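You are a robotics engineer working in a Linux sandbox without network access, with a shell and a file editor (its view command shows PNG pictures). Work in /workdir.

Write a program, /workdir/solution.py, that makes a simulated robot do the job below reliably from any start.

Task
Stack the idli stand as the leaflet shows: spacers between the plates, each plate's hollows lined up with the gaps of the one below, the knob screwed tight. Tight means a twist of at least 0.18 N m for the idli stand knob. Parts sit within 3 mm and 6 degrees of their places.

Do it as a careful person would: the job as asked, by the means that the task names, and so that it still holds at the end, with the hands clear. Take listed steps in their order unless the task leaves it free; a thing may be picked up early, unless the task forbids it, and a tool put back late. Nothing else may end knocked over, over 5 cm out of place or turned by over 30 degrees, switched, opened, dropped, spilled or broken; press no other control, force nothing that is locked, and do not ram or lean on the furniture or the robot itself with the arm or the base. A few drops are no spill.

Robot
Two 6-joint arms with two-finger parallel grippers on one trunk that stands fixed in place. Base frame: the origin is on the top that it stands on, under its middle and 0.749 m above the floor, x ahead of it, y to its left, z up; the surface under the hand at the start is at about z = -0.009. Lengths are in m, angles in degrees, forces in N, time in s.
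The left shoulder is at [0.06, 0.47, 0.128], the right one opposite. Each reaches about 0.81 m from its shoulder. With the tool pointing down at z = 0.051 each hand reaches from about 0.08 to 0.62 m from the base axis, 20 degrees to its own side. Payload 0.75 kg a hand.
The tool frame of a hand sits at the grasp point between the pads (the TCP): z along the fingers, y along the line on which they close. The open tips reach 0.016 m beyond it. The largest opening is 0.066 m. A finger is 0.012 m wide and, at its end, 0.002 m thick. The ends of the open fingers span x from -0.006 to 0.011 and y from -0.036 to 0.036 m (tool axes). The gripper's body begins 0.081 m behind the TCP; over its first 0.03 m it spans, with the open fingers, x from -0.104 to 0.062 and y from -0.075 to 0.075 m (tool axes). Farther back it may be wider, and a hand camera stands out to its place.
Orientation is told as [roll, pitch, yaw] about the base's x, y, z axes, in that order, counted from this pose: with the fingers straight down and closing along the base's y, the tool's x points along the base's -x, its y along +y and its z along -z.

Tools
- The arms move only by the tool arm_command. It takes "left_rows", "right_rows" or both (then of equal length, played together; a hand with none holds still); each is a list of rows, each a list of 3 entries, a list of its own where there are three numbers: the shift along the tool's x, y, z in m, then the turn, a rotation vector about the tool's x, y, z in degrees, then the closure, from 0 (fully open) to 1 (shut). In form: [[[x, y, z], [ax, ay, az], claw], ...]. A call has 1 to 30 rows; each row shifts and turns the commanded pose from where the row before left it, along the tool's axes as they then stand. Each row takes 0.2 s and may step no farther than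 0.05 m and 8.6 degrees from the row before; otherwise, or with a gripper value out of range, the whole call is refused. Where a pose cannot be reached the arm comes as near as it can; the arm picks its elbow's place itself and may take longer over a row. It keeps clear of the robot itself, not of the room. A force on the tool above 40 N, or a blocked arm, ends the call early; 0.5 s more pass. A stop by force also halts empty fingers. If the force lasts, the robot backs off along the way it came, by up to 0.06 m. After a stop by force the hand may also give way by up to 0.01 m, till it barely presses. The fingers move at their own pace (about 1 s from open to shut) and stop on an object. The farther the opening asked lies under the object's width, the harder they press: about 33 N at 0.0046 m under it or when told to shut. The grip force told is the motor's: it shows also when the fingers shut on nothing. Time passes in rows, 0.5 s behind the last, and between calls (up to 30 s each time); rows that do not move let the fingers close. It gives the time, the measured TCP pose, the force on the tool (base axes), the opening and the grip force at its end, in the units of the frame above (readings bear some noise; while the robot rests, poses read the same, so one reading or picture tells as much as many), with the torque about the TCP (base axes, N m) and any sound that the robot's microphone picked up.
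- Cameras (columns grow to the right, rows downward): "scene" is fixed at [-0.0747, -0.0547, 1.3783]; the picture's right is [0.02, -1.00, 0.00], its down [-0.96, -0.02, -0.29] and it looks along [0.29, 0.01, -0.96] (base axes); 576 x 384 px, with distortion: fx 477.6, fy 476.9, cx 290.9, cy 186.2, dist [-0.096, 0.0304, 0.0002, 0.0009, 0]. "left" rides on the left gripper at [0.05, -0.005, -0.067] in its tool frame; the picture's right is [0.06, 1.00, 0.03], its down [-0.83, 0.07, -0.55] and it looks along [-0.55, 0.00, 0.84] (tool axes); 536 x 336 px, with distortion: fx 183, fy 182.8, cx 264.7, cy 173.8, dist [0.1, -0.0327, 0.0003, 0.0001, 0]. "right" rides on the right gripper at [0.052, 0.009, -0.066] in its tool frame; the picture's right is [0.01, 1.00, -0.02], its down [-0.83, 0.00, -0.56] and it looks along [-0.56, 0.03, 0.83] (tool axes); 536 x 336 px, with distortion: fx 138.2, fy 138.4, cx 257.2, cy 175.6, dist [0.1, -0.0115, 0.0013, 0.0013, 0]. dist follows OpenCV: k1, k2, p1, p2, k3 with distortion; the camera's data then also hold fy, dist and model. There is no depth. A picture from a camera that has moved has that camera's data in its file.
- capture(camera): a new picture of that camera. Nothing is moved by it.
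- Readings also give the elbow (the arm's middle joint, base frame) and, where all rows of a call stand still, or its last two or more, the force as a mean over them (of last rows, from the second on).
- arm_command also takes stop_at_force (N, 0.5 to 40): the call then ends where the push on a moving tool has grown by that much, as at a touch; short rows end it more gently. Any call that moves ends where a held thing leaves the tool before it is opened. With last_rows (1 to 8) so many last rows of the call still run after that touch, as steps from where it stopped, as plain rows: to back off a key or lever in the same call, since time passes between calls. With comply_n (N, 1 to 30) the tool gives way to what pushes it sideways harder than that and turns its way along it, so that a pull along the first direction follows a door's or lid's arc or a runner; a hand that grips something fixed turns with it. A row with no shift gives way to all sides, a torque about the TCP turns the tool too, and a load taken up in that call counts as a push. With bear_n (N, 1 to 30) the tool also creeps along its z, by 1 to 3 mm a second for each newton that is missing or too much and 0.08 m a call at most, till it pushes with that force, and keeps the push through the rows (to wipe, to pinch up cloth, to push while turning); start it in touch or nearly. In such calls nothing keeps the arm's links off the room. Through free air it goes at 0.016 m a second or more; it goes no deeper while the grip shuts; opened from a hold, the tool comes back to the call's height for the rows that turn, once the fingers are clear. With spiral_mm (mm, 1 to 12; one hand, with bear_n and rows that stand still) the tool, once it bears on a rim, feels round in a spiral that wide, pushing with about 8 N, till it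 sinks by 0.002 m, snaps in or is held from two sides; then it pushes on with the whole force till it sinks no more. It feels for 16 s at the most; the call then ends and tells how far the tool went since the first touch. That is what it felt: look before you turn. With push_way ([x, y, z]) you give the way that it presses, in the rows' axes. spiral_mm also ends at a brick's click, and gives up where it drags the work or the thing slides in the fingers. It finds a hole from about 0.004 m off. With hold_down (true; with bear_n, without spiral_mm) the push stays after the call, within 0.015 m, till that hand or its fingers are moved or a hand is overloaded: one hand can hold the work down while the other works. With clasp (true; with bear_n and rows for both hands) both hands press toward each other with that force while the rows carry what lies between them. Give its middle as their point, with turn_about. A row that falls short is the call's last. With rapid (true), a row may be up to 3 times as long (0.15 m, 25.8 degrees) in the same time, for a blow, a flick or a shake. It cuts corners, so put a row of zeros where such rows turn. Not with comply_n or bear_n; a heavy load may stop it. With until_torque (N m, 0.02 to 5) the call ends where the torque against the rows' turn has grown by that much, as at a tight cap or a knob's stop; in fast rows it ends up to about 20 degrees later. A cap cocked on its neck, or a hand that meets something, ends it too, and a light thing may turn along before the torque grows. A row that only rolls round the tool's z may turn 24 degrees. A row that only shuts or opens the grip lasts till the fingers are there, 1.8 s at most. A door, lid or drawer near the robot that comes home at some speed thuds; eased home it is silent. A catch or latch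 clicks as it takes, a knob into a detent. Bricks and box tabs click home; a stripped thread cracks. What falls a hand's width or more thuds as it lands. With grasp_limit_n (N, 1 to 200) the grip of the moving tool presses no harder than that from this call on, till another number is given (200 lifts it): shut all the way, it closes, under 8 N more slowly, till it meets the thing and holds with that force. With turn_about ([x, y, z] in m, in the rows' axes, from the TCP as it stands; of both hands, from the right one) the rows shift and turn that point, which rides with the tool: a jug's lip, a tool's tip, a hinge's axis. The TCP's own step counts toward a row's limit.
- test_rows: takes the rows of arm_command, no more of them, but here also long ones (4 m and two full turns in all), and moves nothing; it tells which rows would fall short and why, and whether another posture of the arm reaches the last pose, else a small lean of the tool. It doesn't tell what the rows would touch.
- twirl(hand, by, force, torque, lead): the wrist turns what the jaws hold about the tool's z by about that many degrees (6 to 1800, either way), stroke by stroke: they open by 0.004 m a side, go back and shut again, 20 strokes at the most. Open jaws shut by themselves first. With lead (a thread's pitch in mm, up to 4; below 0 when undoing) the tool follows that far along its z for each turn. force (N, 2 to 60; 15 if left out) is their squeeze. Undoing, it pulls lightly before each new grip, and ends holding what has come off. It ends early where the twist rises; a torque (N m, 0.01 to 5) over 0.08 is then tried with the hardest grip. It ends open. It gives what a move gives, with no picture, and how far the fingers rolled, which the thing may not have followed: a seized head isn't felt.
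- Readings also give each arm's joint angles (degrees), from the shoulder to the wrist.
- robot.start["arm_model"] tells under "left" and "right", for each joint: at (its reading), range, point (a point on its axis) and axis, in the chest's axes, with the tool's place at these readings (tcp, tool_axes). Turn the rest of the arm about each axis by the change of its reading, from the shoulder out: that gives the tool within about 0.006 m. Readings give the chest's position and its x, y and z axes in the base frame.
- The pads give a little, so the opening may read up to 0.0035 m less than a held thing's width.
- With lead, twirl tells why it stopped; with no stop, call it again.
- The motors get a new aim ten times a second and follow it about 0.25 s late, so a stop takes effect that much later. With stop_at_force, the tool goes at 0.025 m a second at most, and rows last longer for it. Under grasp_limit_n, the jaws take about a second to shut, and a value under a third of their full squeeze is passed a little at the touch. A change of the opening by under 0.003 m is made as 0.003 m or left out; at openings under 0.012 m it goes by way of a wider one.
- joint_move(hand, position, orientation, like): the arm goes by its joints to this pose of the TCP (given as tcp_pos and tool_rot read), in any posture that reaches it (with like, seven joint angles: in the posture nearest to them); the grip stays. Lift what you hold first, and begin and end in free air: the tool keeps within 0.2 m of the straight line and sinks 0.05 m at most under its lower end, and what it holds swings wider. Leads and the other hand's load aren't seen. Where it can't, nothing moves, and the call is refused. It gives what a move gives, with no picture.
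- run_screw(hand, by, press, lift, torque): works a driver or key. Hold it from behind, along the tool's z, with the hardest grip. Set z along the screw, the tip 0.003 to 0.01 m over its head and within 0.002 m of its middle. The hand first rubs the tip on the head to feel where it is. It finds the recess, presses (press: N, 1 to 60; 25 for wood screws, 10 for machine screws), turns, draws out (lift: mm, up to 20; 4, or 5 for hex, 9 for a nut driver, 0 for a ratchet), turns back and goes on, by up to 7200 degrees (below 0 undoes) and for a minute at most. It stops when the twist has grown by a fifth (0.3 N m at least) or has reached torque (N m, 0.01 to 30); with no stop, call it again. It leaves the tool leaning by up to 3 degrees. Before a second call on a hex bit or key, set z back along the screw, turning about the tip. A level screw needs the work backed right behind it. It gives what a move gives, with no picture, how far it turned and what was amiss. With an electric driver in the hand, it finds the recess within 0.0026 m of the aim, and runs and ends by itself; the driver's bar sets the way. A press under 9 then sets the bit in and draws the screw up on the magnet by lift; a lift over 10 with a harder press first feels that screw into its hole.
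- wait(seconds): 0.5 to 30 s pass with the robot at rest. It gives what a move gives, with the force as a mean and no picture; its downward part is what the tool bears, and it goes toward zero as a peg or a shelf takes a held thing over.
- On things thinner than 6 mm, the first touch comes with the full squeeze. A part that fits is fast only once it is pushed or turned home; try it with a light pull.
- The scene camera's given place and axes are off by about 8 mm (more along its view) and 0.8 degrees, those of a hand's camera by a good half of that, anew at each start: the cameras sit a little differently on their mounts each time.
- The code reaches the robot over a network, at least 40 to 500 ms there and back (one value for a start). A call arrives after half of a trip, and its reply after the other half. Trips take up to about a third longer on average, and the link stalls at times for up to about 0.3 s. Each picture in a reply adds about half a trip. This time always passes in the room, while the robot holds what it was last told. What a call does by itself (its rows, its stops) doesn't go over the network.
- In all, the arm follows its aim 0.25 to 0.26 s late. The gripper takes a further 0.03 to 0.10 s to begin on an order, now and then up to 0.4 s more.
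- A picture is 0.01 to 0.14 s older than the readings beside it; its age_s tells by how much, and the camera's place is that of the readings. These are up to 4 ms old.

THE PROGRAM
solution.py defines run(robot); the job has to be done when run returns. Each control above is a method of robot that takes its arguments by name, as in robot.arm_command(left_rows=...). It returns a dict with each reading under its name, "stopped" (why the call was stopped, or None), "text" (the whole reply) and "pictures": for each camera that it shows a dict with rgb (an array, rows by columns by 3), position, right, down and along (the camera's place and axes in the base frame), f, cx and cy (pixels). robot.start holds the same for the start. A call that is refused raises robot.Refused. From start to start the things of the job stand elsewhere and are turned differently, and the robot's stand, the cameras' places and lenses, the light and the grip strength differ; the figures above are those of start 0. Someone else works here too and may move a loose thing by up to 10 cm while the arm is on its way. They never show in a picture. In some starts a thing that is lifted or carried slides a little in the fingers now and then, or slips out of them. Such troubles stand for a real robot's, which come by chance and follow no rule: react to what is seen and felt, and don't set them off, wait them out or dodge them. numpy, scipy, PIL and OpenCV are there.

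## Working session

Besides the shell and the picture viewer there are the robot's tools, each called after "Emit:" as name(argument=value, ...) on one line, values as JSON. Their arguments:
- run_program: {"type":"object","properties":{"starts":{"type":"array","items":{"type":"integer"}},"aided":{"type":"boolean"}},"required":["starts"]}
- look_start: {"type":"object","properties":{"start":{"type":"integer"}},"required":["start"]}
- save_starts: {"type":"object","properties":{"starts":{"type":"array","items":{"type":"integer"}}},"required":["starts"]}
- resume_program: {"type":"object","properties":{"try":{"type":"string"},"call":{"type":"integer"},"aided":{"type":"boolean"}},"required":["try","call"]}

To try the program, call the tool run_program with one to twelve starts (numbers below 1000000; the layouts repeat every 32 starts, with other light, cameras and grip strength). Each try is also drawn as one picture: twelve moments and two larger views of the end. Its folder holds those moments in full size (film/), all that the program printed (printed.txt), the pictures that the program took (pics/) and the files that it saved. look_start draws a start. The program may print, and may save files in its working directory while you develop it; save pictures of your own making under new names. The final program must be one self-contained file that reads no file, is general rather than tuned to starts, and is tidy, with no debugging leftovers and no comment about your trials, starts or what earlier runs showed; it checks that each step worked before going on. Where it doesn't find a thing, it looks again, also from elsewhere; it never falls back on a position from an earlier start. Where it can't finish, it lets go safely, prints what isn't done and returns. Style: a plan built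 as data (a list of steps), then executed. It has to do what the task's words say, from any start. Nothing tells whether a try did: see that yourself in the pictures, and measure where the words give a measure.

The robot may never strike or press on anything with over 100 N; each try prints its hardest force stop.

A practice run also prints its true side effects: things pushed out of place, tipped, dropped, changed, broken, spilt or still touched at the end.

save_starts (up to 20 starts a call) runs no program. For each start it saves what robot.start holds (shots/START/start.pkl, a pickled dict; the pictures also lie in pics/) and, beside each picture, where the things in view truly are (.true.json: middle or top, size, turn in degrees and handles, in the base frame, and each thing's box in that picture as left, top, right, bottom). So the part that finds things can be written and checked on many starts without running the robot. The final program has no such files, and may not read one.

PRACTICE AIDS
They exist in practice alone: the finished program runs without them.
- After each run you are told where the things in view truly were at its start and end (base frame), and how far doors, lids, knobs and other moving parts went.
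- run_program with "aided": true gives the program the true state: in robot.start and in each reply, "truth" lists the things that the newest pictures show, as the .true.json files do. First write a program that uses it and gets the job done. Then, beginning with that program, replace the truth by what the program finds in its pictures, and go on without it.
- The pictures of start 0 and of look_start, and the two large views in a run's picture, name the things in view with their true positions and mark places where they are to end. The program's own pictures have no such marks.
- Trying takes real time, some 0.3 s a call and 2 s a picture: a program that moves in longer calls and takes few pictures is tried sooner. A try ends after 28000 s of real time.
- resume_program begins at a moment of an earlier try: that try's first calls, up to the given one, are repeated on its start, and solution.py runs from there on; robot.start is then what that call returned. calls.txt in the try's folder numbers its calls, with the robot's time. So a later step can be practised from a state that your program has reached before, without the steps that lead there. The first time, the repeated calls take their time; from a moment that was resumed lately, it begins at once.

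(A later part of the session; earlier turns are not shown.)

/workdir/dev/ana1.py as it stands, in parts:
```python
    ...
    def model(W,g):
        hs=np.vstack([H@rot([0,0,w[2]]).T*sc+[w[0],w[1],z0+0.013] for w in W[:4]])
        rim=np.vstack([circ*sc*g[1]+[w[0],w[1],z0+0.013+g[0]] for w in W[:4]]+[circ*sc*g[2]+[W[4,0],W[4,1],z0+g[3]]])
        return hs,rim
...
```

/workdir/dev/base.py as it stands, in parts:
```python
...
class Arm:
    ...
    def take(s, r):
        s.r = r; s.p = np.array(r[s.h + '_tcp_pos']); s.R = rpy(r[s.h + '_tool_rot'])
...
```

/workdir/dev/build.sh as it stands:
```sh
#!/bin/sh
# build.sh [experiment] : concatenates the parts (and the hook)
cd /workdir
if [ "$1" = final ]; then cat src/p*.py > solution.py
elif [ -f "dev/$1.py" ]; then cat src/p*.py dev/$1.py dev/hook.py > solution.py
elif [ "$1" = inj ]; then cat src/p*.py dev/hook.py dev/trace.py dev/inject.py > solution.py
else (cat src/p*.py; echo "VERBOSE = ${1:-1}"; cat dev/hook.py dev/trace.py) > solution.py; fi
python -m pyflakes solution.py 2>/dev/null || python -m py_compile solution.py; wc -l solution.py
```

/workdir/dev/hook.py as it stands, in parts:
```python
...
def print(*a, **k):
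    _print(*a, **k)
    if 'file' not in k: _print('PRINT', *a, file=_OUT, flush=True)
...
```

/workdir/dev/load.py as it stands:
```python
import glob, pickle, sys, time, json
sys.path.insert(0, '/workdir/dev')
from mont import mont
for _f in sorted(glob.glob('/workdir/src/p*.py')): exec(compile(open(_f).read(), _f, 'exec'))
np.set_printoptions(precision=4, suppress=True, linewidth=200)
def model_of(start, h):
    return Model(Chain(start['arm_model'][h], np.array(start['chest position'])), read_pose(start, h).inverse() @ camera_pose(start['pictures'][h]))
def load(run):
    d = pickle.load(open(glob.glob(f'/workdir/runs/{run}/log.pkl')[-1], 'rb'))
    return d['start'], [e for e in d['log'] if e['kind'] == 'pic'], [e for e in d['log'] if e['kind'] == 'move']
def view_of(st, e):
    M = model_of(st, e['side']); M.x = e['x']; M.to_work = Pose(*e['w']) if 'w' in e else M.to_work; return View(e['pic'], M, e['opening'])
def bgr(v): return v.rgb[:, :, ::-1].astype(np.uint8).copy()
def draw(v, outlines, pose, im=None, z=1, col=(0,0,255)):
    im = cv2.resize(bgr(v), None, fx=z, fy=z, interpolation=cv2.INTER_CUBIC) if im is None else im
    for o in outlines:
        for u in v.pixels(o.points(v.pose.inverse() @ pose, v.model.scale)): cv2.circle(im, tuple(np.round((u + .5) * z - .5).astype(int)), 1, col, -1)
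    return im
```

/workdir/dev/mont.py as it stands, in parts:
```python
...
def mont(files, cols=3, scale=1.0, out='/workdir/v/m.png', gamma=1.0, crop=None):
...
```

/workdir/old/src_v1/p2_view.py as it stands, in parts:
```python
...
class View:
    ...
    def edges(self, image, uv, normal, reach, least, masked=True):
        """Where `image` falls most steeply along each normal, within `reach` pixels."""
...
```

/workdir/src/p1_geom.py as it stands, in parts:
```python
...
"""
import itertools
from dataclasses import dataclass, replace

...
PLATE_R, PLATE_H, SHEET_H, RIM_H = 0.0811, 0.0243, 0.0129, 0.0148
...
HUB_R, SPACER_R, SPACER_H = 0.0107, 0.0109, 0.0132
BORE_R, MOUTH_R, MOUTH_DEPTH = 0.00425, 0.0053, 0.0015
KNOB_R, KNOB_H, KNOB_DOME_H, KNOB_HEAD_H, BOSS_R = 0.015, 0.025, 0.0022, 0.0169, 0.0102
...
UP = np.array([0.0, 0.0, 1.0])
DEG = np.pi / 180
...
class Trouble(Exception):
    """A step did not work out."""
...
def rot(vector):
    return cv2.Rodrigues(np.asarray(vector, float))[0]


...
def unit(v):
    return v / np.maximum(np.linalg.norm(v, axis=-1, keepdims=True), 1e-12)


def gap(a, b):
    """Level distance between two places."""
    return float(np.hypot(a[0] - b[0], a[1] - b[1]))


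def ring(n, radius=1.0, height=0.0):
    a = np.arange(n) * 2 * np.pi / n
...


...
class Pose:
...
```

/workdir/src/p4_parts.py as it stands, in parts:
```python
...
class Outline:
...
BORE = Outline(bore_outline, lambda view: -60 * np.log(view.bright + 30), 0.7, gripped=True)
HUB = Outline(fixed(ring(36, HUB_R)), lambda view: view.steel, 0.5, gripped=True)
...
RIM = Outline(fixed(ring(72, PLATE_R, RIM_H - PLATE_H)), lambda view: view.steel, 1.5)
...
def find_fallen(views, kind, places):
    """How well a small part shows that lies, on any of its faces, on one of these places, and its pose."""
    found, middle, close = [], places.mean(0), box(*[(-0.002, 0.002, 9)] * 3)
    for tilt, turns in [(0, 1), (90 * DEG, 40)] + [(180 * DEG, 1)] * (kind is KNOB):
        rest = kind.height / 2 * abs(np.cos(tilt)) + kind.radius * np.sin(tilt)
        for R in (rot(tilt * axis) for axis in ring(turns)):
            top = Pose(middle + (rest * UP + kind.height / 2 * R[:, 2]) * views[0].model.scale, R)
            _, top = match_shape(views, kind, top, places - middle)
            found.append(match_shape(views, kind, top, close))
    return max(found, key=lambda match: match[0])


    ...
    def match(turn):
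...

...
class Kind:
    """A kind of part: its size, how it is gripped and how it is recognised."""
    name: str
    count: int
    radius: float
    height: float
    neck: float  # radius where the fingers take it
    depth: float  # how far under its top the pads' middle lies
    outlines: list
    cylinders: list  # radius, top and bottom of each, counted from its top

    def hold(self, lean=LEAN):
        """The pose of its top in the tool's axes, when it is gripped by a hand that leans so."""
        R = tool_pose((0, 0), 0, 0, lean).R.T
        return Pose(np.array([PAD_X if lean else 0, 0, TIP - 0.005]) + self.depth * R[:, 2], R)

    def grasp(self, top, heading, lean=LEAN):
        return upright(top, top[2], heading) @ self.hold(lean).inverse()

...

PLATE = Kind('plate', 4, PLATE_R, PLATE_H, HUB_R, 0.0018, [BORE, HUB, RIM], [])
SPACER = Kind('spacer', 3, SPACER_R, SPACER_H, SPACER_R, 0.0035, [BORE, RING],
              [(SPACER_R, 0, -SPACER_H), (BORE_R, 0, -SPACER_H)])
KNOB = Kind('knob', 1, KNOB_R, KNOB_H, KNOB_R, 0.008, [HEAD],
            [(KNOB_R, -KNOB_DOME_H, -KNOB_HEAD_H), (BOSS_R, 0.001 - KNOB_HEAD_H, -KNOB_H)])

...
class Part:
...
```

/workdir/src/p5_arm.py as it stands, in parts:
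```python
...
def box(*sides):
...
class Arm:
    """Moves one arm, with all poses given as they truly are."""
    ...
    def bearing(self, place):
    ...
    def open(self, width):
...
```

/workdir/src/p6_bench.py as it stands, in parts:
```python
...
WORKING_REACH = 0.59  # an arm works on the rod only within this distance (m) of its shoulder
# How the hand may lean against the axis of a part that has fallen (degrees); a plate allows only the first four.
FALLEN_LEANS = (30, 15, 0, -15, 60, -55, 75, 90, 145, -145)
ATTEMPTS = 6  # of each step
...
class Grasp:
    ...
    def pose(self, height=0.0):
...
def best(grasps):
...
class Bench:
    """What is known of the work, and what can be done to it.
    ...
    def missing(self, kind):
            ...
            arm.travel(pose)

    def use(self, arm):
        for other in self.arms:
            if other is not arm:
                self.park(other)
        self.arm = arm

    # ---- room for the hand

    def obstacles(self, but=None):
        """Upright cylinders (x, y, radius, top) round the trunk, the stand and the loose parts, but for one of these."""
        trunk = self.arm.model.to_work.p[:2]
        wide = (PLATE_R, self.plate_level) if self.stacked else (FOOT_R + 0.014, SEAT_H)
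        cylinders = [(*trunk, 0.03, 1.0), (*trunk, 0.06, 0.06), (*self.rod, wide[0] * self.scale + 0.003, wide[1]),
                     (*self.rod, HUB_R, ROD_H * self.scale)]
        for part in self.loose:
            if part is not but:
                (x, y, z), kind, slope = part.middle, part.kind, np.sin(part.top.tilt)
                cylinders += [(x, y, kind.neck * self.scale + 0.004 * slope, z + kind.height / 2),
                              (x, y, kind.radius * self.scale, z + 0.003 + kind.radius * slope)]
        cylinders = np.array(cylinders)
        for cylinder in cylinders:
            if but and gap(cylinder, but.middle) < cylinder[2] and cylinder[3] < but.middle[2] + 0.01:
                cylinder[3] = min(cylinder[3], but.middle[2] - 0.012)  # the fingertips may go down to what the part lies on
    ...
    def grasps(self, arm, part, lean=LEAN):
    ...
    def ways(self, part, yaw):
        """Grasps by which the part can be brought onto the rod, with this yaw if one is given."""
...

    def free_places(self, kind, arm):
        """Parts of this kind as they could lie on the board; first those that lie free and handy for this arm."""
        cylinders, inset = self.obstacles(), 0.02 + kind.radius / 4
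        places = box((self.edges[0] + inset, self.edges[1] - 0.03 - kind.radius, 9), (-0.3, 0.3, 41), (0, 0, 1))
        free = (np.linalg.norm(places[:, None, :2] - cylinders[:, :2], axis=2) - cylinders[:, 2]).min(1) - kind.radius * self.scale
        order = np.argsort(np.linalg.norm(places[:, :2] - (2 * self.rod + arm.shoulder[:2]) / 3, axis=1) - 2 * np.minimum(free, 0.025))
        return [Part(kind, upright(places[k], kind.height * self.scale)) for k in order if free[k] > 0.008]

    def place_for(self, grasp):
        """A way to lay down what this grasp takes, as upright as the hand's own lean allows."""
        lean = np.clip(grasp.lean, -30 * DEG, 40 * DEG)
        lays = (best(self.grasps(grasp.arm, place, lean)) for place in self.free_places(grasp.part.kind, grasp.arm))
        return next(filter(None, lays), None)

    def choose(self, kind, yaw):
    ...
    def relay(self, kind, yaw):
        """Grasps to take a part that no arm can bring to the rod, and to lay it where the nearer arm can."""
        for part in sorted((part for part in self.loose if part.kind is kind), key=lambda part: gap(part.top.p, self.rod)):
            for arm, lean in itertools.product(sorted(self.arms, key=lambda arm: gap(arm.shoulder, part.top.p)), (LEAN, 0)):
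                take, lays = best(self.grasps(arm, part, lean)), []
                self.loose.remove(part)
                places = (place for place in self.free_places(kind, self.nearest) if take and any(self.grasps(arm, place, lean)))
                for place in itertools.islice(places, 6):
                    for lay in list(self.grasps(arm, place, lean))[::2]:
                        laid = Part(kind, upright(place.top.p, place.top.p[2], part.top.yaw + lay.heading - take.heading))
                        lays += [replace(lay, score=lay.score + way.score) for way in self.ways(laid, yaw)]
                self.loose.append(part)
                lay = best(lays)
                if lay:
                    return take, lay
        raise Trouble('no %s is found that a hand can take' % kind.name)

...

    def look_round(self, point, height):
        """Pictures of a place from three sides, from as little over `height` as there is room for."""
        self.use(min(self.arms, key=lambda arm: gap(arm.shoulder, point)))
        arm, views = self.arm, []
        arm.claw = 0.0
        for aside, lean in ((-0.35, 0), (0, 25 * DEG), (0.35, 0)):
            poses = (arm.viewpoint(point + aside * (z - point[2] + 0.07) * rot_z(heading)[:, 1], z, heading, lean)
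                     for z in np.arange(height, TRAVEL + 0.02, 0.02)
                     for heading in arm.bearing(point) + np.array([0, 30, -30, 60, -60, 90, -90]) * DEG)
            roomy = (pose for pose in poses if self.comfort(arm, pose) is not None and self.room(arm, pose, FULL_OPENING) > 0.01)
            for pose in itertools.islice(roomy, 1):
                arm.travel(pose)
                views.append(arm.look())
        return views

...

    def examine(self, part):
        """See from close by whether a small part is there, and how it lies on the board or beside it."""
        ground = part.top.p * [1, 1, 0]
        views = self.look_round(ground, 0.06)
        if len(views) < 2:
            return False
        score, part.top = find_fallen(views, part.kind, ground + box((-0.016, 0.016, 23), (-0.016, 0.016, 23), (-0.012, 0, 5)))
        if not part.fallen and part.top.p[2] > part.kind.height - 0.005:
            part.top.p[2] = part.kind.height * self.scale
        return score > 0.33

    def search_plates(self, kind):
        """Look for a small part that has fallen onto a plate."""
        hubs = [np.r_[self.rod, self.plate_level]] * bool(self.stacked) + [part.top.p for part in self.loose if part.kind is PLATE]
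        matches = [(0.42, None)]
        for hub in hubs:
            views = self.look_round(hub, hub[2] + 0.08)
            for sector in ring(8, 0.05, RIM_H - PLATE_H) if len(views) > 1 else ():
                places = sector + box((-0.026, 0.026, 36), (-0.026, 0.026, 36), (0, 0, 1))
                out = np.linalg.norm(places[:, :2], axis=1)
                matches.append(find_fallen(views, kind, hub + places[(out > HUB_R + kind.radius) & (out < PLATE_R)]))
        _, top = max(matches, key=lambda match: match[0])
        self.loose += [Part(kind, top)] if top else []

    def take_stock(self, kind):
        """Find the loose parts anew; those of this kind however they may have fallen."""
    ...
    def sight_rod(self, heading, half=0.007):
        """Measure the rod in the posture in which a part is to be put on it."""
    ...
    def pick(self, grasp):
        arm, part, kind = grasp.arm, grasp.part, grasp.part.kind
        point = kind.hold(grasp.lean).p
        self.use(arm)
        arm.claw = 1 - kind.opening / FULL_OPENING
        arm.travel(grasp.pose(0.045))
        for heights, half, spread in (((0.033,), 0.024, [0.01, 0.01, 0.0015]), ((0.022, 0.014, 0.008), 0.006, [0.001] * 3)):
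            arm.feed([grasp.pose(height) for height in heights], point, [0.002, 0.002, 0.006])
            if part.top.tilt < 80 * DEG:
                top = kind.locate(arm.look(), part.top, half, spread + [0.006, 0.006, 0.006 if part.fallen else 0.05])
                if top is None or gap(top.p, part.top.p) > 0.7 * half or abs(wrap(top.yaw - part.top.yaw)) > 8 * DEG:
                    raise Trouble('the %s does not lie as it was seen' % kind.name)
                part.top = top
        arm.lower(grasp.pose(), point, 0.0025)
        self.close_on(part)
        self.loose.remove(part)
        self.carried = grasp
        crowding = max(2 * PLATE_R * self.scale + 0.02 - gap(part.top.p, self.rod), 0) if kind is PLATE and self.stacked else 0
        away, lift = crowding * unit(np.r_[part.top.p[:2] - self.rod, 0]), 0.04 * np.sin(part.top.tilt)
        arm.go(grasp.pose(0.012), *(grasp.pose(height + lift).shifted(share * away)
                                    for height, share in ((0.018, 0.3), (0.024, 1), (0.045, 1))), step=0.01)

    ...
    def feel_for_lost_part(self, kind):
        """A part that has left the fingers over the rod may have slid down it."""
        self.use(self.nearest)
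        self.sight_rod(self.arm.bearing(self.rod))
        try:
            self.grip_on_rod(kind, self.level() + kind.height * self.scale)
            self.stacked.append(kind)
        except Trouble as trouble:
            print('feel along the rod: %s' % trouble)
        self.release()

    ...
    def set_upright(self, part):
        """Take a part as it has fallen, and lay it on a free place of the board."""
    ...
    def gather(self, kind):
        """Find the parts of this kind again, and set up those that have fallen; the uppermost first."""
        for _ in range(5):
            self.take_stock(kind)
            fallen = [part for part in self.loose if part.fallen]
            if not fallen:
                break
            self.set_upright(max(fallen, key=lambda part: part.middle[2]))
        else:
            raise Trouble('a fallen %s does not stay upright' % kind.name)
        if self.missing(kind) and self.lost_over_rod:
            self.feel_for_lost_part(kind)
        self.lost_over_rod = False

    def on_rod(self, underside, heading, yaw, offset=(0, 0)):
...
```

```bash
cd /workdir && head -40 dev/plansim.py; grep -n "list_parts" runs/030_start102/trace.txt | tail -1 | cut -c1-500; grep -n "list_parts" runs/030_start100/trace.txt | tail -1 | cut -c1-500; ls runs/030_start102 runs/030_start100
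```

```text
exec(open('/workdir/dev/load.py').read())
import multiprocessing as mp
class R: pass
Arm.reaches = lambda self, pose: gap(pose.p, self.shoulder) > (0.175 if pose.R[2,2]<-0.95 or pose.R[:2,2]@(pose.p-self.shoulder)[:2]<-0.02 else 0.2)
def sim(a):
    s, seed = a; rng = np.random.default_rng(seed * 100 + s)
    r = R(); r.start = pickle.load(open(f'/workdir/shots/{s}/start.pkl', 'rb'))
    T = json.load(open(glob.glob(f'/workdir/shots/{s}/pics/*scene.true.json')[0])); T = T if isinstance(T, list) else T['things']
    for f in glob.glob(f'/workdir/shots/{s}/pics/*t.true.json'):
        U = json.load(open(f)); U = U if isinstance(U, list) else U['things']
        T += [u for u in U if all(u['centre'] != t['centre'] for t in T)]
    foot = next(t for t in T if 'foot' in t['name']); W = upright(foot['centre'], foot['foot_top_z'][0], (foot['yaw'] + 90) * DEG).inverse()
    b = Bench(r); b.edges = np.array([-0.105, 0.182]); sc = next(t for t in T if 'plate' in t['name'])['size'][0] / 0.1622
    for arm in b.arms: arm.model.x[20] = 0; arm.model.x[21] = sc; arm.model.to_work = W; arm.model.x[1:6] = rng.normal(0, 0.015, 5)
    for t in T:
        for k in (PLATE, SPACER, KNOB):
            if t['name'].endswith(k.name): b.loose.append(Part(k, upright(W(t['centre']), k.height * sc, t['yaw'] * DEG + W.yaw)))
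    for k, nom in ((PLATE, [(-15,305),(100,150),(105,-150),(-25,-300)]), (SPACER, [(-60,175),(-65,110),(-70,-115)]), (KNOB, [(-62,-170)])):
        while b.missing(k):
            p = max(np.array(nom) / 1000, key=lambda p: min([gap(p, o.top.p) for o in b.loose if o.kind is k] + [1])); b.loose.append(Part(k, upright(p, k.height * sc, 1.0)))
    out = '%2d L%.2f R%.2f ' % (s, gap(b.arms[0].shoulder, b.rod), gap(b.arms[1].shoulder, b.rod)); t0 = time.time()
    for n, kind in enumerate([PLATE, SPACER] * 3 + [PLATE, KNOB]):
        yaw = n * np.pi / 8 if kind is PLATE else None
        for tries in range(3):
            g = b.choose(kind, yaw)
            if g: break
            try: h, place = b.relay(kind) if 'yaw' not in Bench.relay.__code__.co_varnames else b.relay(kind, yaw)
            except Trouble as e: return out + ' NO RELAY'
            b.loose.remove(h.part)
            if isinstance(place, Part): place = best(b.grasps(h.arm, place, h.lean))
            b.loose.append(Part(kind, upright(place.part.top.p, place.part.top.p[2], h.part.top.yaw + place.heading - h.heading)))
            out += '[%s %d,%d>%d,%d %.1f %.1f] ' % (h.arm.side[0], *h.part.top.p[:2] * 100, *place.part.top.p[:2] * 100, h.score, place.score)
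        else: return out + ' FAIL'
        out += '%s%s%.1f ' % (kind.name[0].upper(), g.arm.side[0], g.score); b.loose.remove(g.part); b.stacked.append(kind)
    return out + '%.0fs' % (time.time() - t0)
if __name__ == '__main__':
    with mp.Pool(2) as p:
        for o in p.imap(sim, [(s, int(sys.argv[1])) for s in (map(int, sys.argv[2:]) if sys.argv[2:] else range(32))]): print(o)
456:  < list_parts (plate<[ -32.2 -287.2   23.3] y-95.5 t0.0>, plate<[-14.2 297.8  23.3] y1.4 t0.0>, plate<[ 61.6 -94.5  42.7] y55.3 t23.5>, spacer<[-68.4 103.1  12.7] y0.0 t0.0>, knob<[ -72.7 -176.5   24. ] y0.0 t0.0>, spacer<[ -72.7 -118.5   12.7] y0.0 t0.0>)
1257:  < list_parts (knob<[ -85.1 -122.6   15. ] y0.0 t90.0>)
runs/030_start100:
calls.txt
film
film.png
log.pkl
pics
printed.txt
solution.py
state1.pkl
state2.pkl
state3.pkl
state4.pkl
state5.pkl
state6.pkl
state7.pkl
trace.txt

runs/030_start102:
calls.txt
film
film.png
log.pkl
pics
printed.txt
solution.py
state1.pkl
state2.pkl
trace.txt
```

View /workdir/runs/030_start102/film.png

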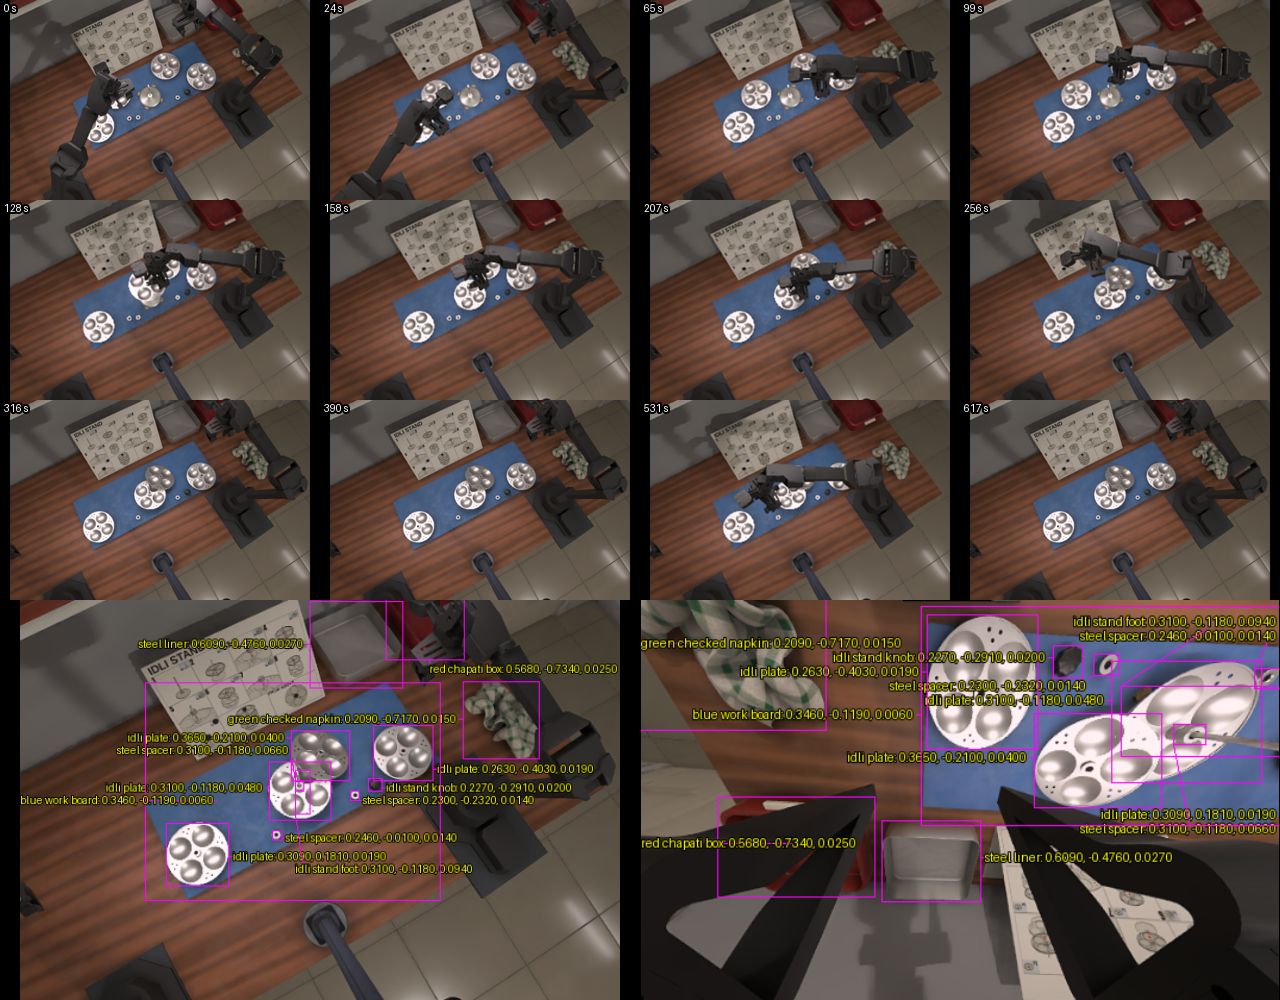

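```bash
cd /workdir && cat > dev/offb.py <<'EOF'
exec(open('/workdir/dev/load.py').read())
class R: pass
Arm.reaches = lambda self, pose: gap(pose.p, self.shoulder) > (0.175 if pose.R[2,2]<-0.95 or pose.R[:2,2]@(pose.p-self.shoulder)[:2]<-0.02 else 0.2)
K = {k.name: k for k in (PLATE, SPACER, KNOB)}
def bench_of(run, n):
    S = pickle.load(open(glob.glob(f'/workdir/runs/{run}/state{n}.pkl')[0], 'rb')); r = R(); r.start = S['start']
    b = Bench(r); vars(b).update(S['other']); b.stacked = [K[n] for n in S['stacked']]; b.loose = [Part(K[n], Pose(p, Rm)) for n, p, Rm in S['loose']]
    for a, d in zip(b.arms, S['arms']):
        a.model.x, a.model.to_work, a.aim, a.claw = d['x'], Pose(*d['w']), Pose(*d['aim']), d['claw']
        if a.side == S['side']: b.arm = a
    return b
EOF
cat > /tmp/a.py <<'EOF'
exec(open('/workdir/dev/offb.py').read())
b = bench_of('030_start102', 2)
b.loose = [p for p in b.loose if not (p.kind is PLATE and abs(p.top.p[1]) < 0.2)]
out = unit(np.array([61.6, -94.5, 0])); part = Part(PLATE, Pose(np.array([61.6, -94.5, 42.7]) / 1000, rot(23.5 * DEG * np.cross(UP, out)))); b.loose.append(part)
def rep(b, part):
  for lean in FALLEN_LEANS[:4] if part.kind is PLATE else FALLEN_LEANS:
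    G = [g for arm in b.arms for g in b.grasps(arm, part, lean * DEG)]; take = best(G)
    print(lean, len(G), take and (take.arm.side, round(take.score, 1)), take and len(b.free_places(part.kind, take.arm)), take and bool(b.place_for(take)), end=' | ')
  print()
rep(b, part)
b = bench_of('030_start100', 7); st, P, M = load('030_start100')
ks = [k for k, e in enumerate(P) if 'look_round' in e['by']][-3:]; print(ks)
views = [view_of(st, P[k]) for k in ks]
s, top = find_fallen(views, KNOB, np.array([-0.085, -0.133, 0]) + box((-0.016, 0.016, 23), (-0.016, 0.016, 23), (-0.012, 0, 5))); print(s, top)
part = Part(KNOB, top); b.loose = [part]; rep(b, part); print(b.arms[1].shoulder, b.obstacles())
EOF
python /tmp/a.py
```

```text
30 17 ('right', np.float64(0.6)) 0 False | 15 31 ('right', np.float64(1.0)) 0 False | 0 31 ('right', np.float64(1.0)) 0 False | -15 31 ('right', np.float64(1.0)) 0 False | 
[298, 299, 300]
0.48147736313241907 Pose(p=array([-0.0854, -0.1225,  0.015 ]), R=array([[ 0.3455, -0.4755,  0.809 ],
       [-0.4755,  0.6545,  0.5878],
       [-0.809 , -0.5878,  0.    ]]))
30 0 None None None | 15 0 None None None | 0 0 None None None | -15 0 None None None | 60 0 None None None | -55 0 None None None | 75 0 None None None | 90 0 None None None | 145 0 None None None | -145 0 None None None | 
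[-0.2272 -0.4197  0.128 ] [[-0.2626  0.0529  0.03    1.    ]
 [-0.2626  0.0529  0.06    0.06  ]
 [-0.0002  0.0008  0.0816  0.1607]
 [-0.0002  0.0008  0.0107  0.1735]
 [-0.0955 -0.1298  0.0185  0.0275]
 [-0.0955 -0.1298  0.0145  0.033 ]]
```

```bash
cd /workdir && cat > /tmp/a.py <<'EOF'
exec(open('/workdir/dev/offb.py').read())
st, P, M = load('030_start101')
ks = [k for k, e in enumerate(P) if 'search_plates' in e['by']][:3]; print(ks)
views = [view_of(st, P[k]) for k in ks]
for z in np.arange(0.07, 0.085, 0.002):
    s, top = find_fallen(views, SPACER, np.array([-0.02, 0.064, z]) + box((-0.016, 0.016, 23), (-0.016, 0.016, 23), (0, 0, 1))); print(round(z, 3), round(s, 3), top.p, top.tilt)
ims = [bgr(v) for v in views]
st, P, M = load('030_start103')
ks = [k for k, e in enumerate(P) if 'look_round' in e['by']][-3:]; print(ks)
ims += [bgr(view_of(st, P[k])) for k in ks]
mont(ims, 3, 1)
EOF
python /tmp/a.py; cat dev/fal.py dev/dd.py
```

```text
[76, 77, 78]
0.07 0.406 [-0.0185  0.0688  0.0849] 0.0
0.072 0.445 [-0.019   0.0669  0.0869] 0.0
0.074 0.449 [-0.019   0.0664  0.0874] 0.0
0.076 0.448 [-0.019   0.0665  0.0874] 0.0
0.078 0.42 [-0.0195  0.0655  0.0889] 0.0
0.08 0.366 [-0.0195  0.064   0.0909] 0.0
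0.082 0.301 [-0.0195  0.0635  0.0929] 0.0
0.084 0.264 [-0.021   0.0635  0.0949] 0.0
[249, 250, 251]
exec(open('/workdir/dev/load.py').read())
EDGE_C=float(sys.argv[1]); ims=[]; rng=np.random.default_rng(1)
for d in sorted(glob.glob('/workdir/runs/0[23]*/cases.pkl')):
    st,P,M=load(d.split('/')[-2])
    for c in pickle.load(open(d,'rb')):
        if c['kind']=='plate' or c['c'][2]<-0.1: continue
        kind={'spacer':SPACER,'knob':KNOB}[c['kind']]; V=[view_of(st,e) for e in P[c['marks'][2]:c['marks'][3]]]
        if not V: print('no views',c['c']); continue
        g=np.r_[c['c'][:2]+rng.uniform(-.006,.006,2), c['c'][2]-0.007 if c['c'][2]>0.03 else 0]; t=time.time()
        s,top=find_fallen(V,kind,g); mid=top([0,0,-kind.height/2])
        others=[find_fallen(V,kind,g+o)[0] for o in ring(4,0.05)]; wrong=find_fallen(V,KNOB if kind is SPACER else SPACER,g)[0]
        print(d[-21:-10],c['kind'],len(V),(c['c']*1000).round(),c['tilt'],'-> err',((mid-c['c'])*1000).round(1),'tilt %.0f score %.2f'%(top.tilt/DEG,s),'elsewhere',np.round(others,2),'other kind %.2f'%wrong)
        for v in V:
            im=cv2.resize(bgr(v),None,fx=2,fy=2,interpolation=cv2.INTER_CUBIC)
            for u in v.project(top(creases(np.array(kind.cylinders)*v.model.scale,top.inverse()(v.pose.p))[0])): im[tuple(np.clip((u[::-1]*2+1).astype(int),0,670))]=(0,0,255)
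            u=(v.project(mid)*2).astype(int); ims.append(cv2.copyMakeBorder(im,70,70,70,70,cv2.BORDER_CONSTANT)[u[1]:u[1]+140,u[0]:u[0]+140])
mont(ims,9,1,gamma=0.7)
exec(open('/workdir/dev/load.py').read())
for d in sorted(glob.glob('/workdir/runs/0[23]*/cases.pkl')):
    st,P,M=load(d.split('/')[-2])
    for c in pickle.load(open(d,'rb')):
        odd=[t for t in c['all'] if t[0]!='plate' and (10<t[2]<170 or t[1][2]<0.003) and t[1][2]>-0.1]
        V=[view_of(st,e) for e in P[c['marks'][0]:c['marks'][1]]]
        if not odd or len(V)<5: continue
        F=[(s,p) for s,p in find_parts(V) if p.kind is not PLATE]
        o=['%s%s%d:%s'%(t[0][:2],(t[1]*1000).round().astype(int),t[2],['%.2f/%.0f'%(s,1000*gap(p.top.p,t[1])) for s,p in F if p.kind.name==t[0] and gap(p.top.p,t[1])<0.02]) for t in odd]
        fp=['%s%.2f%s'%(p.kind.name[0],s,(p.top.p[:2]*100).round().astype(int)) for s,p in F if all(gap(p.top.p,t[1])>(0.08 if t[0]=='plate' else 0.02) for t in c['all']) and gap(p.top.p,(0,0))>0.09 and -.31<p.top.p[0]<.21 and abs(p.top.p[1])<.49]
        print(d[-12:-10],P[c['marks'][0]]['side'][0],' '.join(o),'FP',*fp)
```

View /workdir/v/m.png

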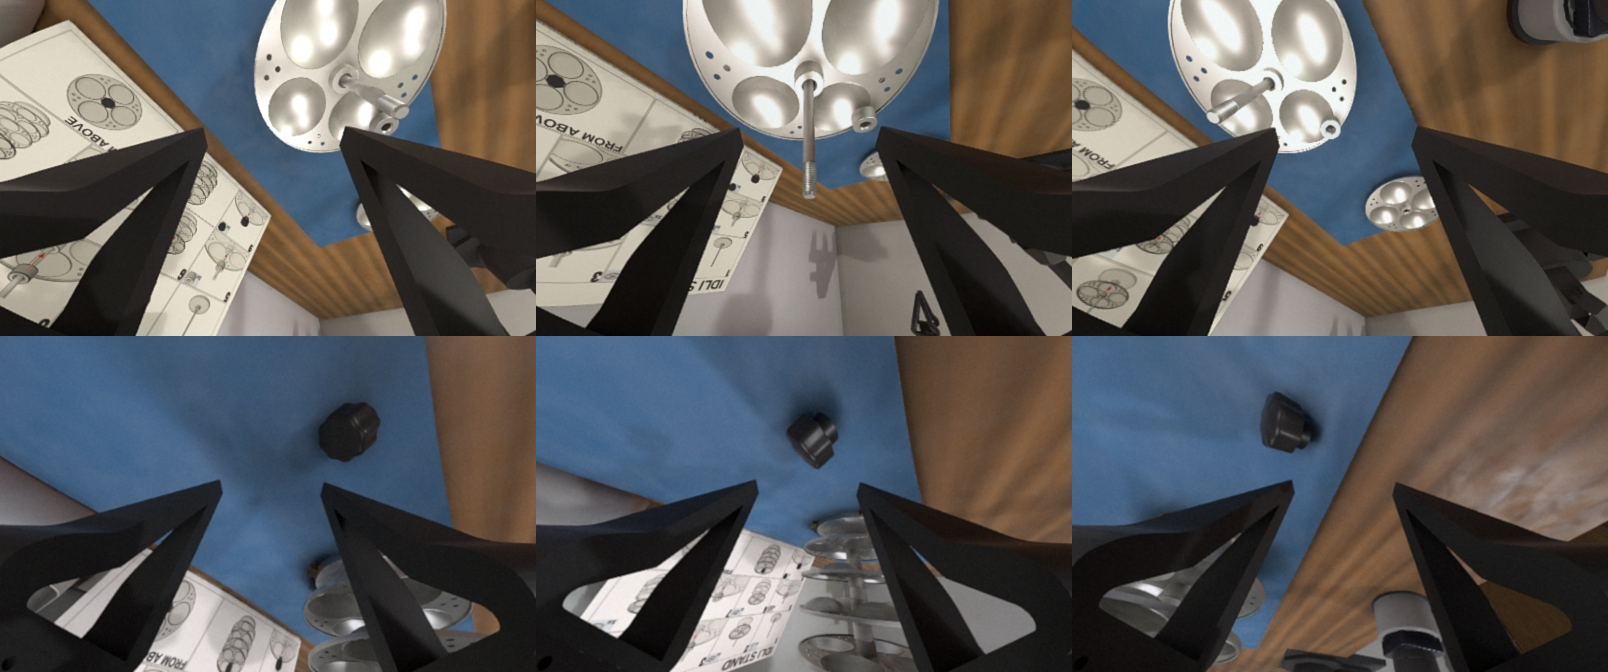

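```bash
cd /workdir && cp -r src old/src_030 && python - <<'EOF'
import re
def sub(f, a, b):
    s = open(f).read(); assert s.count(a) == 1, (f, a, s.count(a)); open(f, 'w').write(s.replace(a, b))
P4, P6, P1 = 'src/p4_parts.py', 'src/p6_bench.py', 'src/p1_geom.py'
sub(P1, 'import itertools\n', 'import copy\nimport itertools\n')
sub(P4, '''    for tilt, turns in [(0, 1), (90 * DEG, 40)] + [(180 * DEG, 1)] * (kind is KNOB):
        rest = kind.height / 2 * abs(np.cos(tilt)) + kind.radius * np.sin(tilt)
        for R in (rot(tilt * axis) for axis in ring(turns)):
''', '''    for tilt in np.array(kind.rests) * DEG:
        rest = max(radius * np.sin(tilt) - (z + kind.height / 2) * np.cos(tilt) for radius, *ends in kind.cylinders for z in ends)
        for R in (rot(tilt * axis) for axis in ring(40 if np.sin(tilt) > 0.1 else 1)):
''')
sub(P4, '''    cylinders: list  # radius, top and bottom of each, counted from its top
''', '''    cylinders: tuple = ()  # a small part's shape: radius, top and bottom of each, counted from its top
    rests: tuple = ()  # the tilts at which a small part can lie (degrees)
''')
sub(P4, "[BORE, HUB, RIM], [])", "[BORE, HUB, RIM])")
sub(P4, "[(SPACER_R, 0, -SPACER_H), (BORE_R, 0, -SPACER_H)])", "((SPACER_R, 0, -SPACER_H), (BORE_R, 0, -SPACER_H)), (0, 90))")
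sub(P4, "[(KNOB_R, -KNOB_DOME_H, -KNOB_HEAD_H), (BOSS_R, 0.001 - KNOB_HEAD_H, -KNOB_H)])", "((KNOB_R, -KNOB_DOME_H, -KNOB_HEAD_H), (BOSS_R, 0.001 - KNOB_HEAD_H, -KNOB_H)), (0, 53, 90, 180))")
sub(P6, "a plate allows only the first four.\nFALLEN_LEANS = (30, 15, 0, -15, 60, -55, 75, 90, 145, -145)", "a plate allows only the first five.\nFALLEN_LEANS = (30, 15, 0, -15, -30, 60, -55, 75, 90, 145, -145, 120, -90, -120)")
sub(P6, "FALLEN_LEANS[:4]", "FALLEN_LEANS[:5]")
sub(P6, '''    # ---- room for the hand

''', '''    # ---- room for the hand

    def without(self, part):
        """The bench as it will be once this part is taken up."""
        bench = copy.copy(self)
        bench.loose = [other for other in self.loose if other is not part]
        return bench

''')
sub(P6, '''    def free_places(self, kind, arm):
        """Parts of this kind as they could lie on the board; first those that lie free and handy for this arm."""
        cylinders, inset = self.obstacles(), 0.02 + kind.radius / 4
        places = box((self.edges[0] + inset, self.edges[1] - 0.03 - kind.radius, 9), (-0.3, 0.3, 41), (0, 0, 1))
''', '''    def free_places(self, kind, arm, margin=0.025):
        """Parts of this kind as they could lie on the board; first those that have this margin and are handy for the arm."""
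        cylinders, (near, far) = self.obstacles(), self.edges
        places = box((near + 0.02 + kind.radius / 4, far - 0.03 - kind.radius / 2, 11), (-0.3, 0.3, 41), (0, 0, 1))
''')
sub(P6, "2 * np.minimum(free, 0.025))", "2 * np.minimum(free, margin))")
sub(P6, '''        lean = np.clip(grasp.lean, -30 * DEG, 40 * DEG)
        lays = (best(self.grasps(grasp.arm, place, lean)) for place in self.free_places(grasp.part.kind, grasp.arm))
        return next(filter(None, lays), None)
''', '''        bench, lean = self.without(grasp.part), np.clip(grasp.lean, -30 * DEG, 40 * DEG)
        places = bench.free_places(grasp.part.kind, grasp.arm, 0.025 if lean == grasp.lean else 0.14)
        return next(filter(None, (best(bench.grasps(grasp.arm, place, lean)) for place in places)), None)
''')
sub(P6, '''                take, lays = best(self.grasps(arm, part, lean)), []
                self.loose.remove(part)
                places = (place for place in self.free_places(kind, self.nearest) if take and any(self.grasps(arm, place, lean)))
                for place in itertools.islice(places, 6):
                    for lay in list(self.grasps(arm, place, lean))[::2]:
''', '''                take, bench, lays = best(self.grasps(arm, part, lean)), self.without(part), []
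                places = (place for place in bench.free_places(kind, self.nearest) if take and any(bench.grasps(arm, place, lean)))
                for place in itertools.islice(places, 6):
                    for lay in list(bench.grasps(arm, place, lean))[::2]:
''')
sub(P6, '''for way in self.ways(laid, yaw)]
                self.loose.append(part)
''', '''for way in bench.ways(laid, yaw)]
''')
sub(P6, '''    def examine(self, part):
        """See from close by whether a small part is there, and how it lies on the board or beside it."""
        ground = part.top.p * [1, 1, 0]
        views = self.look_round(ground, 0.06)
''', '''    def examine(self, part, floor=0.0):
        """See from close by whether a small part is there, and how it lies at this height or a little under it."""
        ground = np.r_[part.middle[:2], floor]
        views = self.look_round(ground, floor + 0.06)
''')
sub(P6, '''        return score > 0.33

''', '''        return score > 0.35

''')
sub(P6, '''        matches = [(0.42, None)]
        for hub in hubs:
            views = self.look_round(hub, hub[2] + 0.08)
            for sector in ring(8, 0.05, RIM_H - PLATE_H) if len(views) > 1 else ():
''', '''        for hub in hubs:
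            views, matches = self.look_round(hub, hub[2] + 0.08), [(0.3, None)]
            for sector in ring(8, 0.05, RIM_H - PLATE_H - 0.002) if len(views) > 1 else ():
''')
sub(P6, '''        _, top = max(matches, key=lambda match: match[0])
        self.loose += [Part(kind, top)] if top else []
''', '''            part = Part(kind, max(matches, key=lambda match: match[0])[1])
            if part.top and self.examine(part, hub[2] + RIM_H - PLATE_H + 0.003):
                return self.loose.append(part)
''')
sub(P6, "            if part.top.tilt < 80 * DEG:\n", "            if kind is PLATE or part.top.tilt < 45 * DEG:\n")
sub(P6, '''        for _ in range(5):
            self.take_stock(kind)
            fallen = [part for part in self.loose if part.fallen]
            if not fallen:
                break
            self.set_upright(max(fallen, key=lambda part: part.middle[2]))
        else:
            raise Trouble('a fallen %s does not stay upright' % kind.name)
        if self.missing(kind) and self.lost_over_rod:
            self.feel_for_lost_part(kind)
        self.lost_over_rod = False
''', '''        for looked_before in [False] + [True] * 6:
            self.take_stock(kind)
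            fallen = [part for part in self.loose if part.fallen]
            self.lost_over_rod &= self.missing(kind) > 0
            if fallen:
                self.set_upright(max(fallen, key=lambda part: part.middle[2]))
            elif self.lost_over_rod:
                self.feel_for_lost_part(kind)
            elif looked_before or not self.missing(kind):
                return
        raise Trouble('a fallen %s does not stay upright' % kind.name)
''')
sub(P6, '''        self.sight_rod(self.arm.bearing(self.rod))
        try:
''', '''        self.sight_rod(self.arm.bearing(self.rod))
        self.lost_over_rod = False
        try:
''')
EOF
cat > /tmp/a.py <<'EOF'
exec(open('/workdir/dev/offb.py').read())
b = bench_of('030_start102', 2)
b.loose = [p for p in b.loose if not (p.kind is PLATE and abs(p.top.p[1]) < 0.2)]
out = unit(np.array([61.6, -94.5, 0])); part = Part(PLATE, Pose(np.array([61.6, -94.5, 42.7]) / 1000, rot(23.5 * DEG * np.cross(UP, out)))); b.loose.append(part)
def rep(b, part):
  for lean in FALLEN_LEANS[:5] if part.kind is PLATE else FALLEN_LEANS:
    G = [g for arm in b.arms for g in b.grasps(arm, part, lean * DEG)]; take = best(G); lay = take and b.place_for(take)
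    print(lean, len(G), take and (take.arm.side, '%.1f' % take.score), lay and lay.part.top.p.round(2), end=' | ')
  print()
rep(b, part)
for run, xy in (('030_start100', [-0.085, -0.133]), ('030_start103', [-0.057, -0.201])):
    b = bench_of(run, 7); st, P, M = load(run)
    ks = [k for k, e in enumerate(P) if 'look_round' in e['by']][-3:]; print(ks)
    views = [view_of(st, P[k]) for k in ks]
    s, top = find_fallen(views, KNOB, np.r_[xy, 0] + box((-0.016, 0.016, 23), (-0.016, 0.016, 23), (-0.012, 0, 5))); print(s, top.p, top.tilt / DEG)
    part = Part(KNOB, top); b.loose = [part]; rep(b, part)
EOF
python /tmp/a.py; python dev/plansim.py 1 | grep -c "FAIL\|NO RELAY"
```

```text
30 17 ('right', '0.6') [ 0.11 -0.15  0.02] | 15 31 ('right', '1.0') [ 0.11 -0.15  0.02] | 0 31 ('right', '1.0') [ 0.11 -0.15  0.02] | -15 31 ('right', '1.0') [ 0.11 -0.15  0.02] | -30 12 ('right', '1.0') [ 0.11 -0.15  0.02] | 
[298, 299, 300]
0.48147736313241907 [-0.0854 -0.1225  0.015 ] 90.0
30 0 None None | 15 0 None None | 0 0 None None | -15 0 None None | -30 0 None None | 60 0 None None | -55 0 None None | 75 0 None None | 90 0 None None | 145 0 None None | -145 0 None None | 120 4 ('right', '1.7') [-0.08 -0.22  0.02] | -90 0 None None | -120 0 None None | 
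[249, 250, 251]
0.5231636704618268 [-0.0468 -0.2031  0.025 ] 52.99999999999999
30 7 ('right', '1.3') [-0.09 -0.15  0.03] | 15 8 ('right', '1.1') [-0.09 -0.15  0.03] | 0 0 None None | -15 5 ('right', '-0.5') [-0.09 -0.15  0.03] | -30 3 ('right', '-0.2') [-0.09 -0.15  0.03] | 60 7 ('right', '1.3') [-0.09 -0.22  0.03] | -55 3 ('right', '-0.2') [-0.09 -0.22  0.03] | 75 5 ('right', '1.3') [-0.09 -0.22  0.03] | 90 6 ('right', '1.3') [-0.09 -0.22  0.03] | 145 0 None None | -145 0 None None | 120 0 None None | -90 4 ('right', '-0.1') [-0.09 -0.22  0.03] | -120 0 None None | 
0
```

```bash
cd /workdir && sh dev/build.sh inj
```

```text
1695 solution.py
```

Emit:
run_program(starts=[100,101,102,103], aided=true)

```text
start 100: the program ran to its end; ended at 1282 s after 968 calls; force stops 0; side effects: none; picture: runs/031_start100/film.png
truly, at the start (base frame, m): idli plate middle [0.228, 0.264, 0.016], turned 131.0 degrees; steel spacer middle [0.19, 0.135, 0.011], turned 143.0 degrees; idli plate middle [0.367, -0.171, 0.016], turned -156.0 degrees; steel spacer middle [0.193, 0.061, 0.011], turned 130.0 degrees; idli plate middle [0.351, 0.146, 0.016], turned 109.0 degrees; steel spacer middle [0.202, -0.136, 0.011], turned -170.0 degrees; idli plate middle [0.252, -0.313, 0.016], turned -9.0 degrees; idli stand knob middle [0.21, -0.211, 0.017], turned 47.0 degrees; idli stand foot middle [0.262, -0.032, 0.091], turned -86.0 degrees; blue work board middle [0.299, -0.029, 0.002], turned -86.0 degrees; idli stand leaflet middle [0.573, -0.01, 0.129], turned -86.0 degrees; steel liner middle [0.602, -0.354, 0.026], turned -86.0 degrees
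truly, at the end (base frame, m): idli plate middle [0.259, -0.031, 0.044], turned 92.0 degrees; idli plate middle [0.259, -0.031, 0.117], turned -180.0 degrees; idli plate middle [0.259, -0.031, 0.08], turned 46.0 degrees; idli plate middle [0.26, -0.031, 0.153], turned 44.0 degrees; idli stand knob middle [0.26, -0.032, 0.177], turned 137.0 degrees; green checked napkin middle [0.233, -0.64, 0.011], its own corners [[0.344, -0.657, -0.006], [0.316, -0.559, -0.006], [0.141, -0.637, -0.006], [0.258, -0.754, -0.004]], 29% lying open; steel liner middle [0.602, -0.354, 0.026], turned -86.0 degrees; red chapati box middle [0.591, -0.615, 0.024], turned -86.0 degrees
stack plate 2: INJECTED at [  1.  11. 248.]
stack plate 2: stopped in row 8 (left hand): the held thing left the tool; the commanded pose is now the measured one
stack spacer 3: INJECTED at [ -72. -105.  196.]
put the knob on: INJECTED at [ -65. -176.  238.]
The stand is stacked and its knob is tight.

start 101: the program ran to its end; ended at 2393 s after 1338 calls; force stops 0; side effects: none; picture: runs/031_start101/film.png
truly, at the start (base frame, m): idli plate middle [0.249, 0.216, 0.015], turned -43.0 degrees; steel spacer middle [0.193, 0.088, 0.01], turned 47.0 degrees; idli plate middle [0.414, -0.231, 0.015], turned 41.0 degrees; steel spacer middle [0.221, 0.021, 0.01], turned -81.0 degrees; idli plate middle [0.379, 0.066, 0.015], turned -173.0 degrees; steel spacer middle [0.249, -0.194, 0.01], turned 150.0 degrees; idli plate middle [0.286, -0.363, 0.015], turned 31.0 degrees; idli stand knob middle [0.233, -0.259, 0.015], turned 25.0 degrees; idli stand foot middle [0.288, -0.092, 0.091], turned -87.0 degrees; blue work board middle [0.325, -0.09, 0.001], turned -87.0 degrees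; idli stand leaflet middle [0.599, -0.073, 0.123], turned -87.0 degrees; steel liner middle [0.626, -0.417, 0.026], turned -87.0 degrees
truly, at the end (base frame, m): idli plate middle [0.287, -0.094, 0.153], turned -45.0 degrees; idli plate middle [0.287, -0.095, 0.08], turned 46.0 degrees; idli plate middle [0.287, -0.095, 0.043], turned -178.0 degrees; idli plate middle [0.286, -0.094, 0.117], turned 90.0 degrees; idli stand knob middle [0.287, -0.094, 0.177], turned -92.0 degrees; green checked napkin middle [0.254, -0.7, 0.01], its own corners [[0.364, -0.718, -0.008], [0.338, -0.62, -0.008], [0.162, -0.696, -0.008], [0.278, -0.814, -0.005]], 29% lying open; steel liner middle [0.626, -0.417, 0.026], turned -87.0 degrees
stack spacer 2: INJECTED at [ -4.  20. 247.]
stack plate 4: INJECTED at [-25.  66. 233.]
put the knob on: no knob is found that a hand can take
put the knob on: INJECTED at [ -80. -118.  242.]
The stand is stacked and its knob is tight.

start 102: the program ran to its end; ended at 1606 s after 1026 calls; force stops 0; side effects: none; picture: runs/031_start102/film.png
truly, at the start (base frame, m): idli plate middle [0.309, 0.181, 0.019], turned -91.0 degrees; steel spacer middle [0.265, 0.03, 0.014], turned 178.0 degrees; idli plate middle [0.412, -0.273, 0.019], turned 121.0 degrees; steel spacer middle [0.246, -0.01, 0.014], turned -179.0 degrees; idli plate middle [0.411, 0.025, 0.019], turned -121.0 degrees; steel spacer middle [0.23, -0.232, 0.014], turned 103.0 degrees; idli plate middle [0.263, -0.403, 0.019], turned -8.0 degrees; idli stand knob middle [0.227, -0.291, 0.02], turned 160.0 degrees; idli stand foot middle [0.309, -0.117, 0.094], turned -93.0 degrees; blue work board middle [0.346, -0.119, 0.006], turned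 -93.0 degrees; steel liner middle [0.609, -0.476, 0.027], turned -93.0 degrees; idli stand leaflet middle [0.619, -0.131, 0.121], turned -93.0 degrees; red chapati box middle [0.568, -0.734, 0.025], turned -93.0 degrees
truly, at the end (base frame, m): idli plate middle [0.309, 0.18, 0.019], turned -91.0 degrees; idli plate middle [0.308, -0.119, 0.083], turned 43.0 degrees; steel spacer middle [0.522, -0.008, 0.008], turned -5.0 degrees; idli plate middle [0.308, -0.119, 0.047], turned -94.0 degrees; idli plate middle [0.308, -0.119, 0.119], turned -1.0 degrees; idli stand knob middle [0.227, -0.291, 0.02], turned 160.0 degrees; green checked napkin middle [0.209, -0.717, 0.015], its own corners [[0.317, -0.747, -0.003], [0.302, -0.646, -0.003], [0.119, -0.704, -0.003], [0.221, -0.833, 0.0]], 29% lying open; steel liner middle [0.609, -0.476, 0.027], turned -93.0 degrees; idli stand foot middle [0.308, -0.119, 0.094], turned -92.0 degrees; blue work board middle [0.345, -0.119, 0.006], turned -93.0 degrees; red chapati box middle [0.568, -0.734, 0.025], turned -93.0 degrees
stack plate 2: INJECTED at [ 26. -46. 246.]
stack spacer 2: INJECTED at [-12.  42. 240.]
stack spacer 2: no hand can take the fallen spacer
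stack spacer 2: no hand can take the fallen spacer
stack spacer 2: no hand can take the fallen spacer
stack spacer 3: no spacer is found that a hand can take
stack spacer 3: no hand can take the fallen spacer
stack spacer 3: no hand can take the fallen spacer
stack spacer 3: no hand can take the fallen spacer
stack spacer 3: no hand can take the fallen spacer
stack spacer 3: no hand can take the fallen spacer
Not done: stack spacer 3, stack plate 4, line up plate 4, put the knob on, tighten the knob, inspect the stand

start 103: the program ran to its end; ended at 1504 s after 1098 calls; force stops 0; side effects: none; picture: runs/031_start103/film.png
truly, at the start (base frame, m): idli plate middle [0.337, 0.263, 0.023], turned 25.0 degrees; steel spacer middle [0.276, 0.133, 0.018], turned -120.0 degrees; idli plate middle [0.405, -0.216, 0.023], turned -65.0 degrees; steel spacer middle [0.27, 0.063, 0.018], turned 121.0 degrees; idli plate middle [0.45, 0.073, 0.023], turned -43.0 degrees; steel spacer middle [0.234, -0.177, 0.018], turned -58.0 degrees; idli plate middle [0.269, -0.385, 0.023], turned 108.0 degrees; idli stand knob middle [0.239, -0.248, 0.024], turned -162.0 degrees; idli stand foot middle [0.32, -0.061, 0.104], turned -95.0 degrees; blue work board middle [0.36, -0.064, 0.008], turned -95.0 degrees; idli stand leaflet middle [0.634, -0.089, 0.135], turned -95.0 degrees
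truly, at the end (base frame, m): idli plate middle [0.321, -0.062, 0.131], turned -10.0 degrees; idli plate middle [0.32, -0.062, 0.053], turned -10.0 degrees; idli plate middle [0.32, -0.061, 0.17], turned 35.0 degrees; idli plate middle [0.32, -0.062, 0.092], turned 124.0 degrees; idli stand knob middle [0.32, -0.062, 0.195], turned 46.0 degrees; green checked napkin middle [0.197, -0.656, 0.017], its own corners [[0.303, -0.691, 0.0], [0.292, -0.59, 0.0], [0.107, -0.639, 0.0], [0.203, -0.773, 0.002]], 29% lying open; steel liner middle [0.607, -0.433, 0.034], turned -95.0 degrees; red chapati box middle [0.554, -0.69, 0.032], turned -95.0 degrees
stack spacer 3: INJECTED at [-52. -84. 248.]
stack plate 4: INJECTED at [  1.   1. 238.]
put the knob on: INJECTED at [ -67. -200.   65.]
put the knob on: no knob is found that a hand can take
The stand is stacked and its knob is tight.
```

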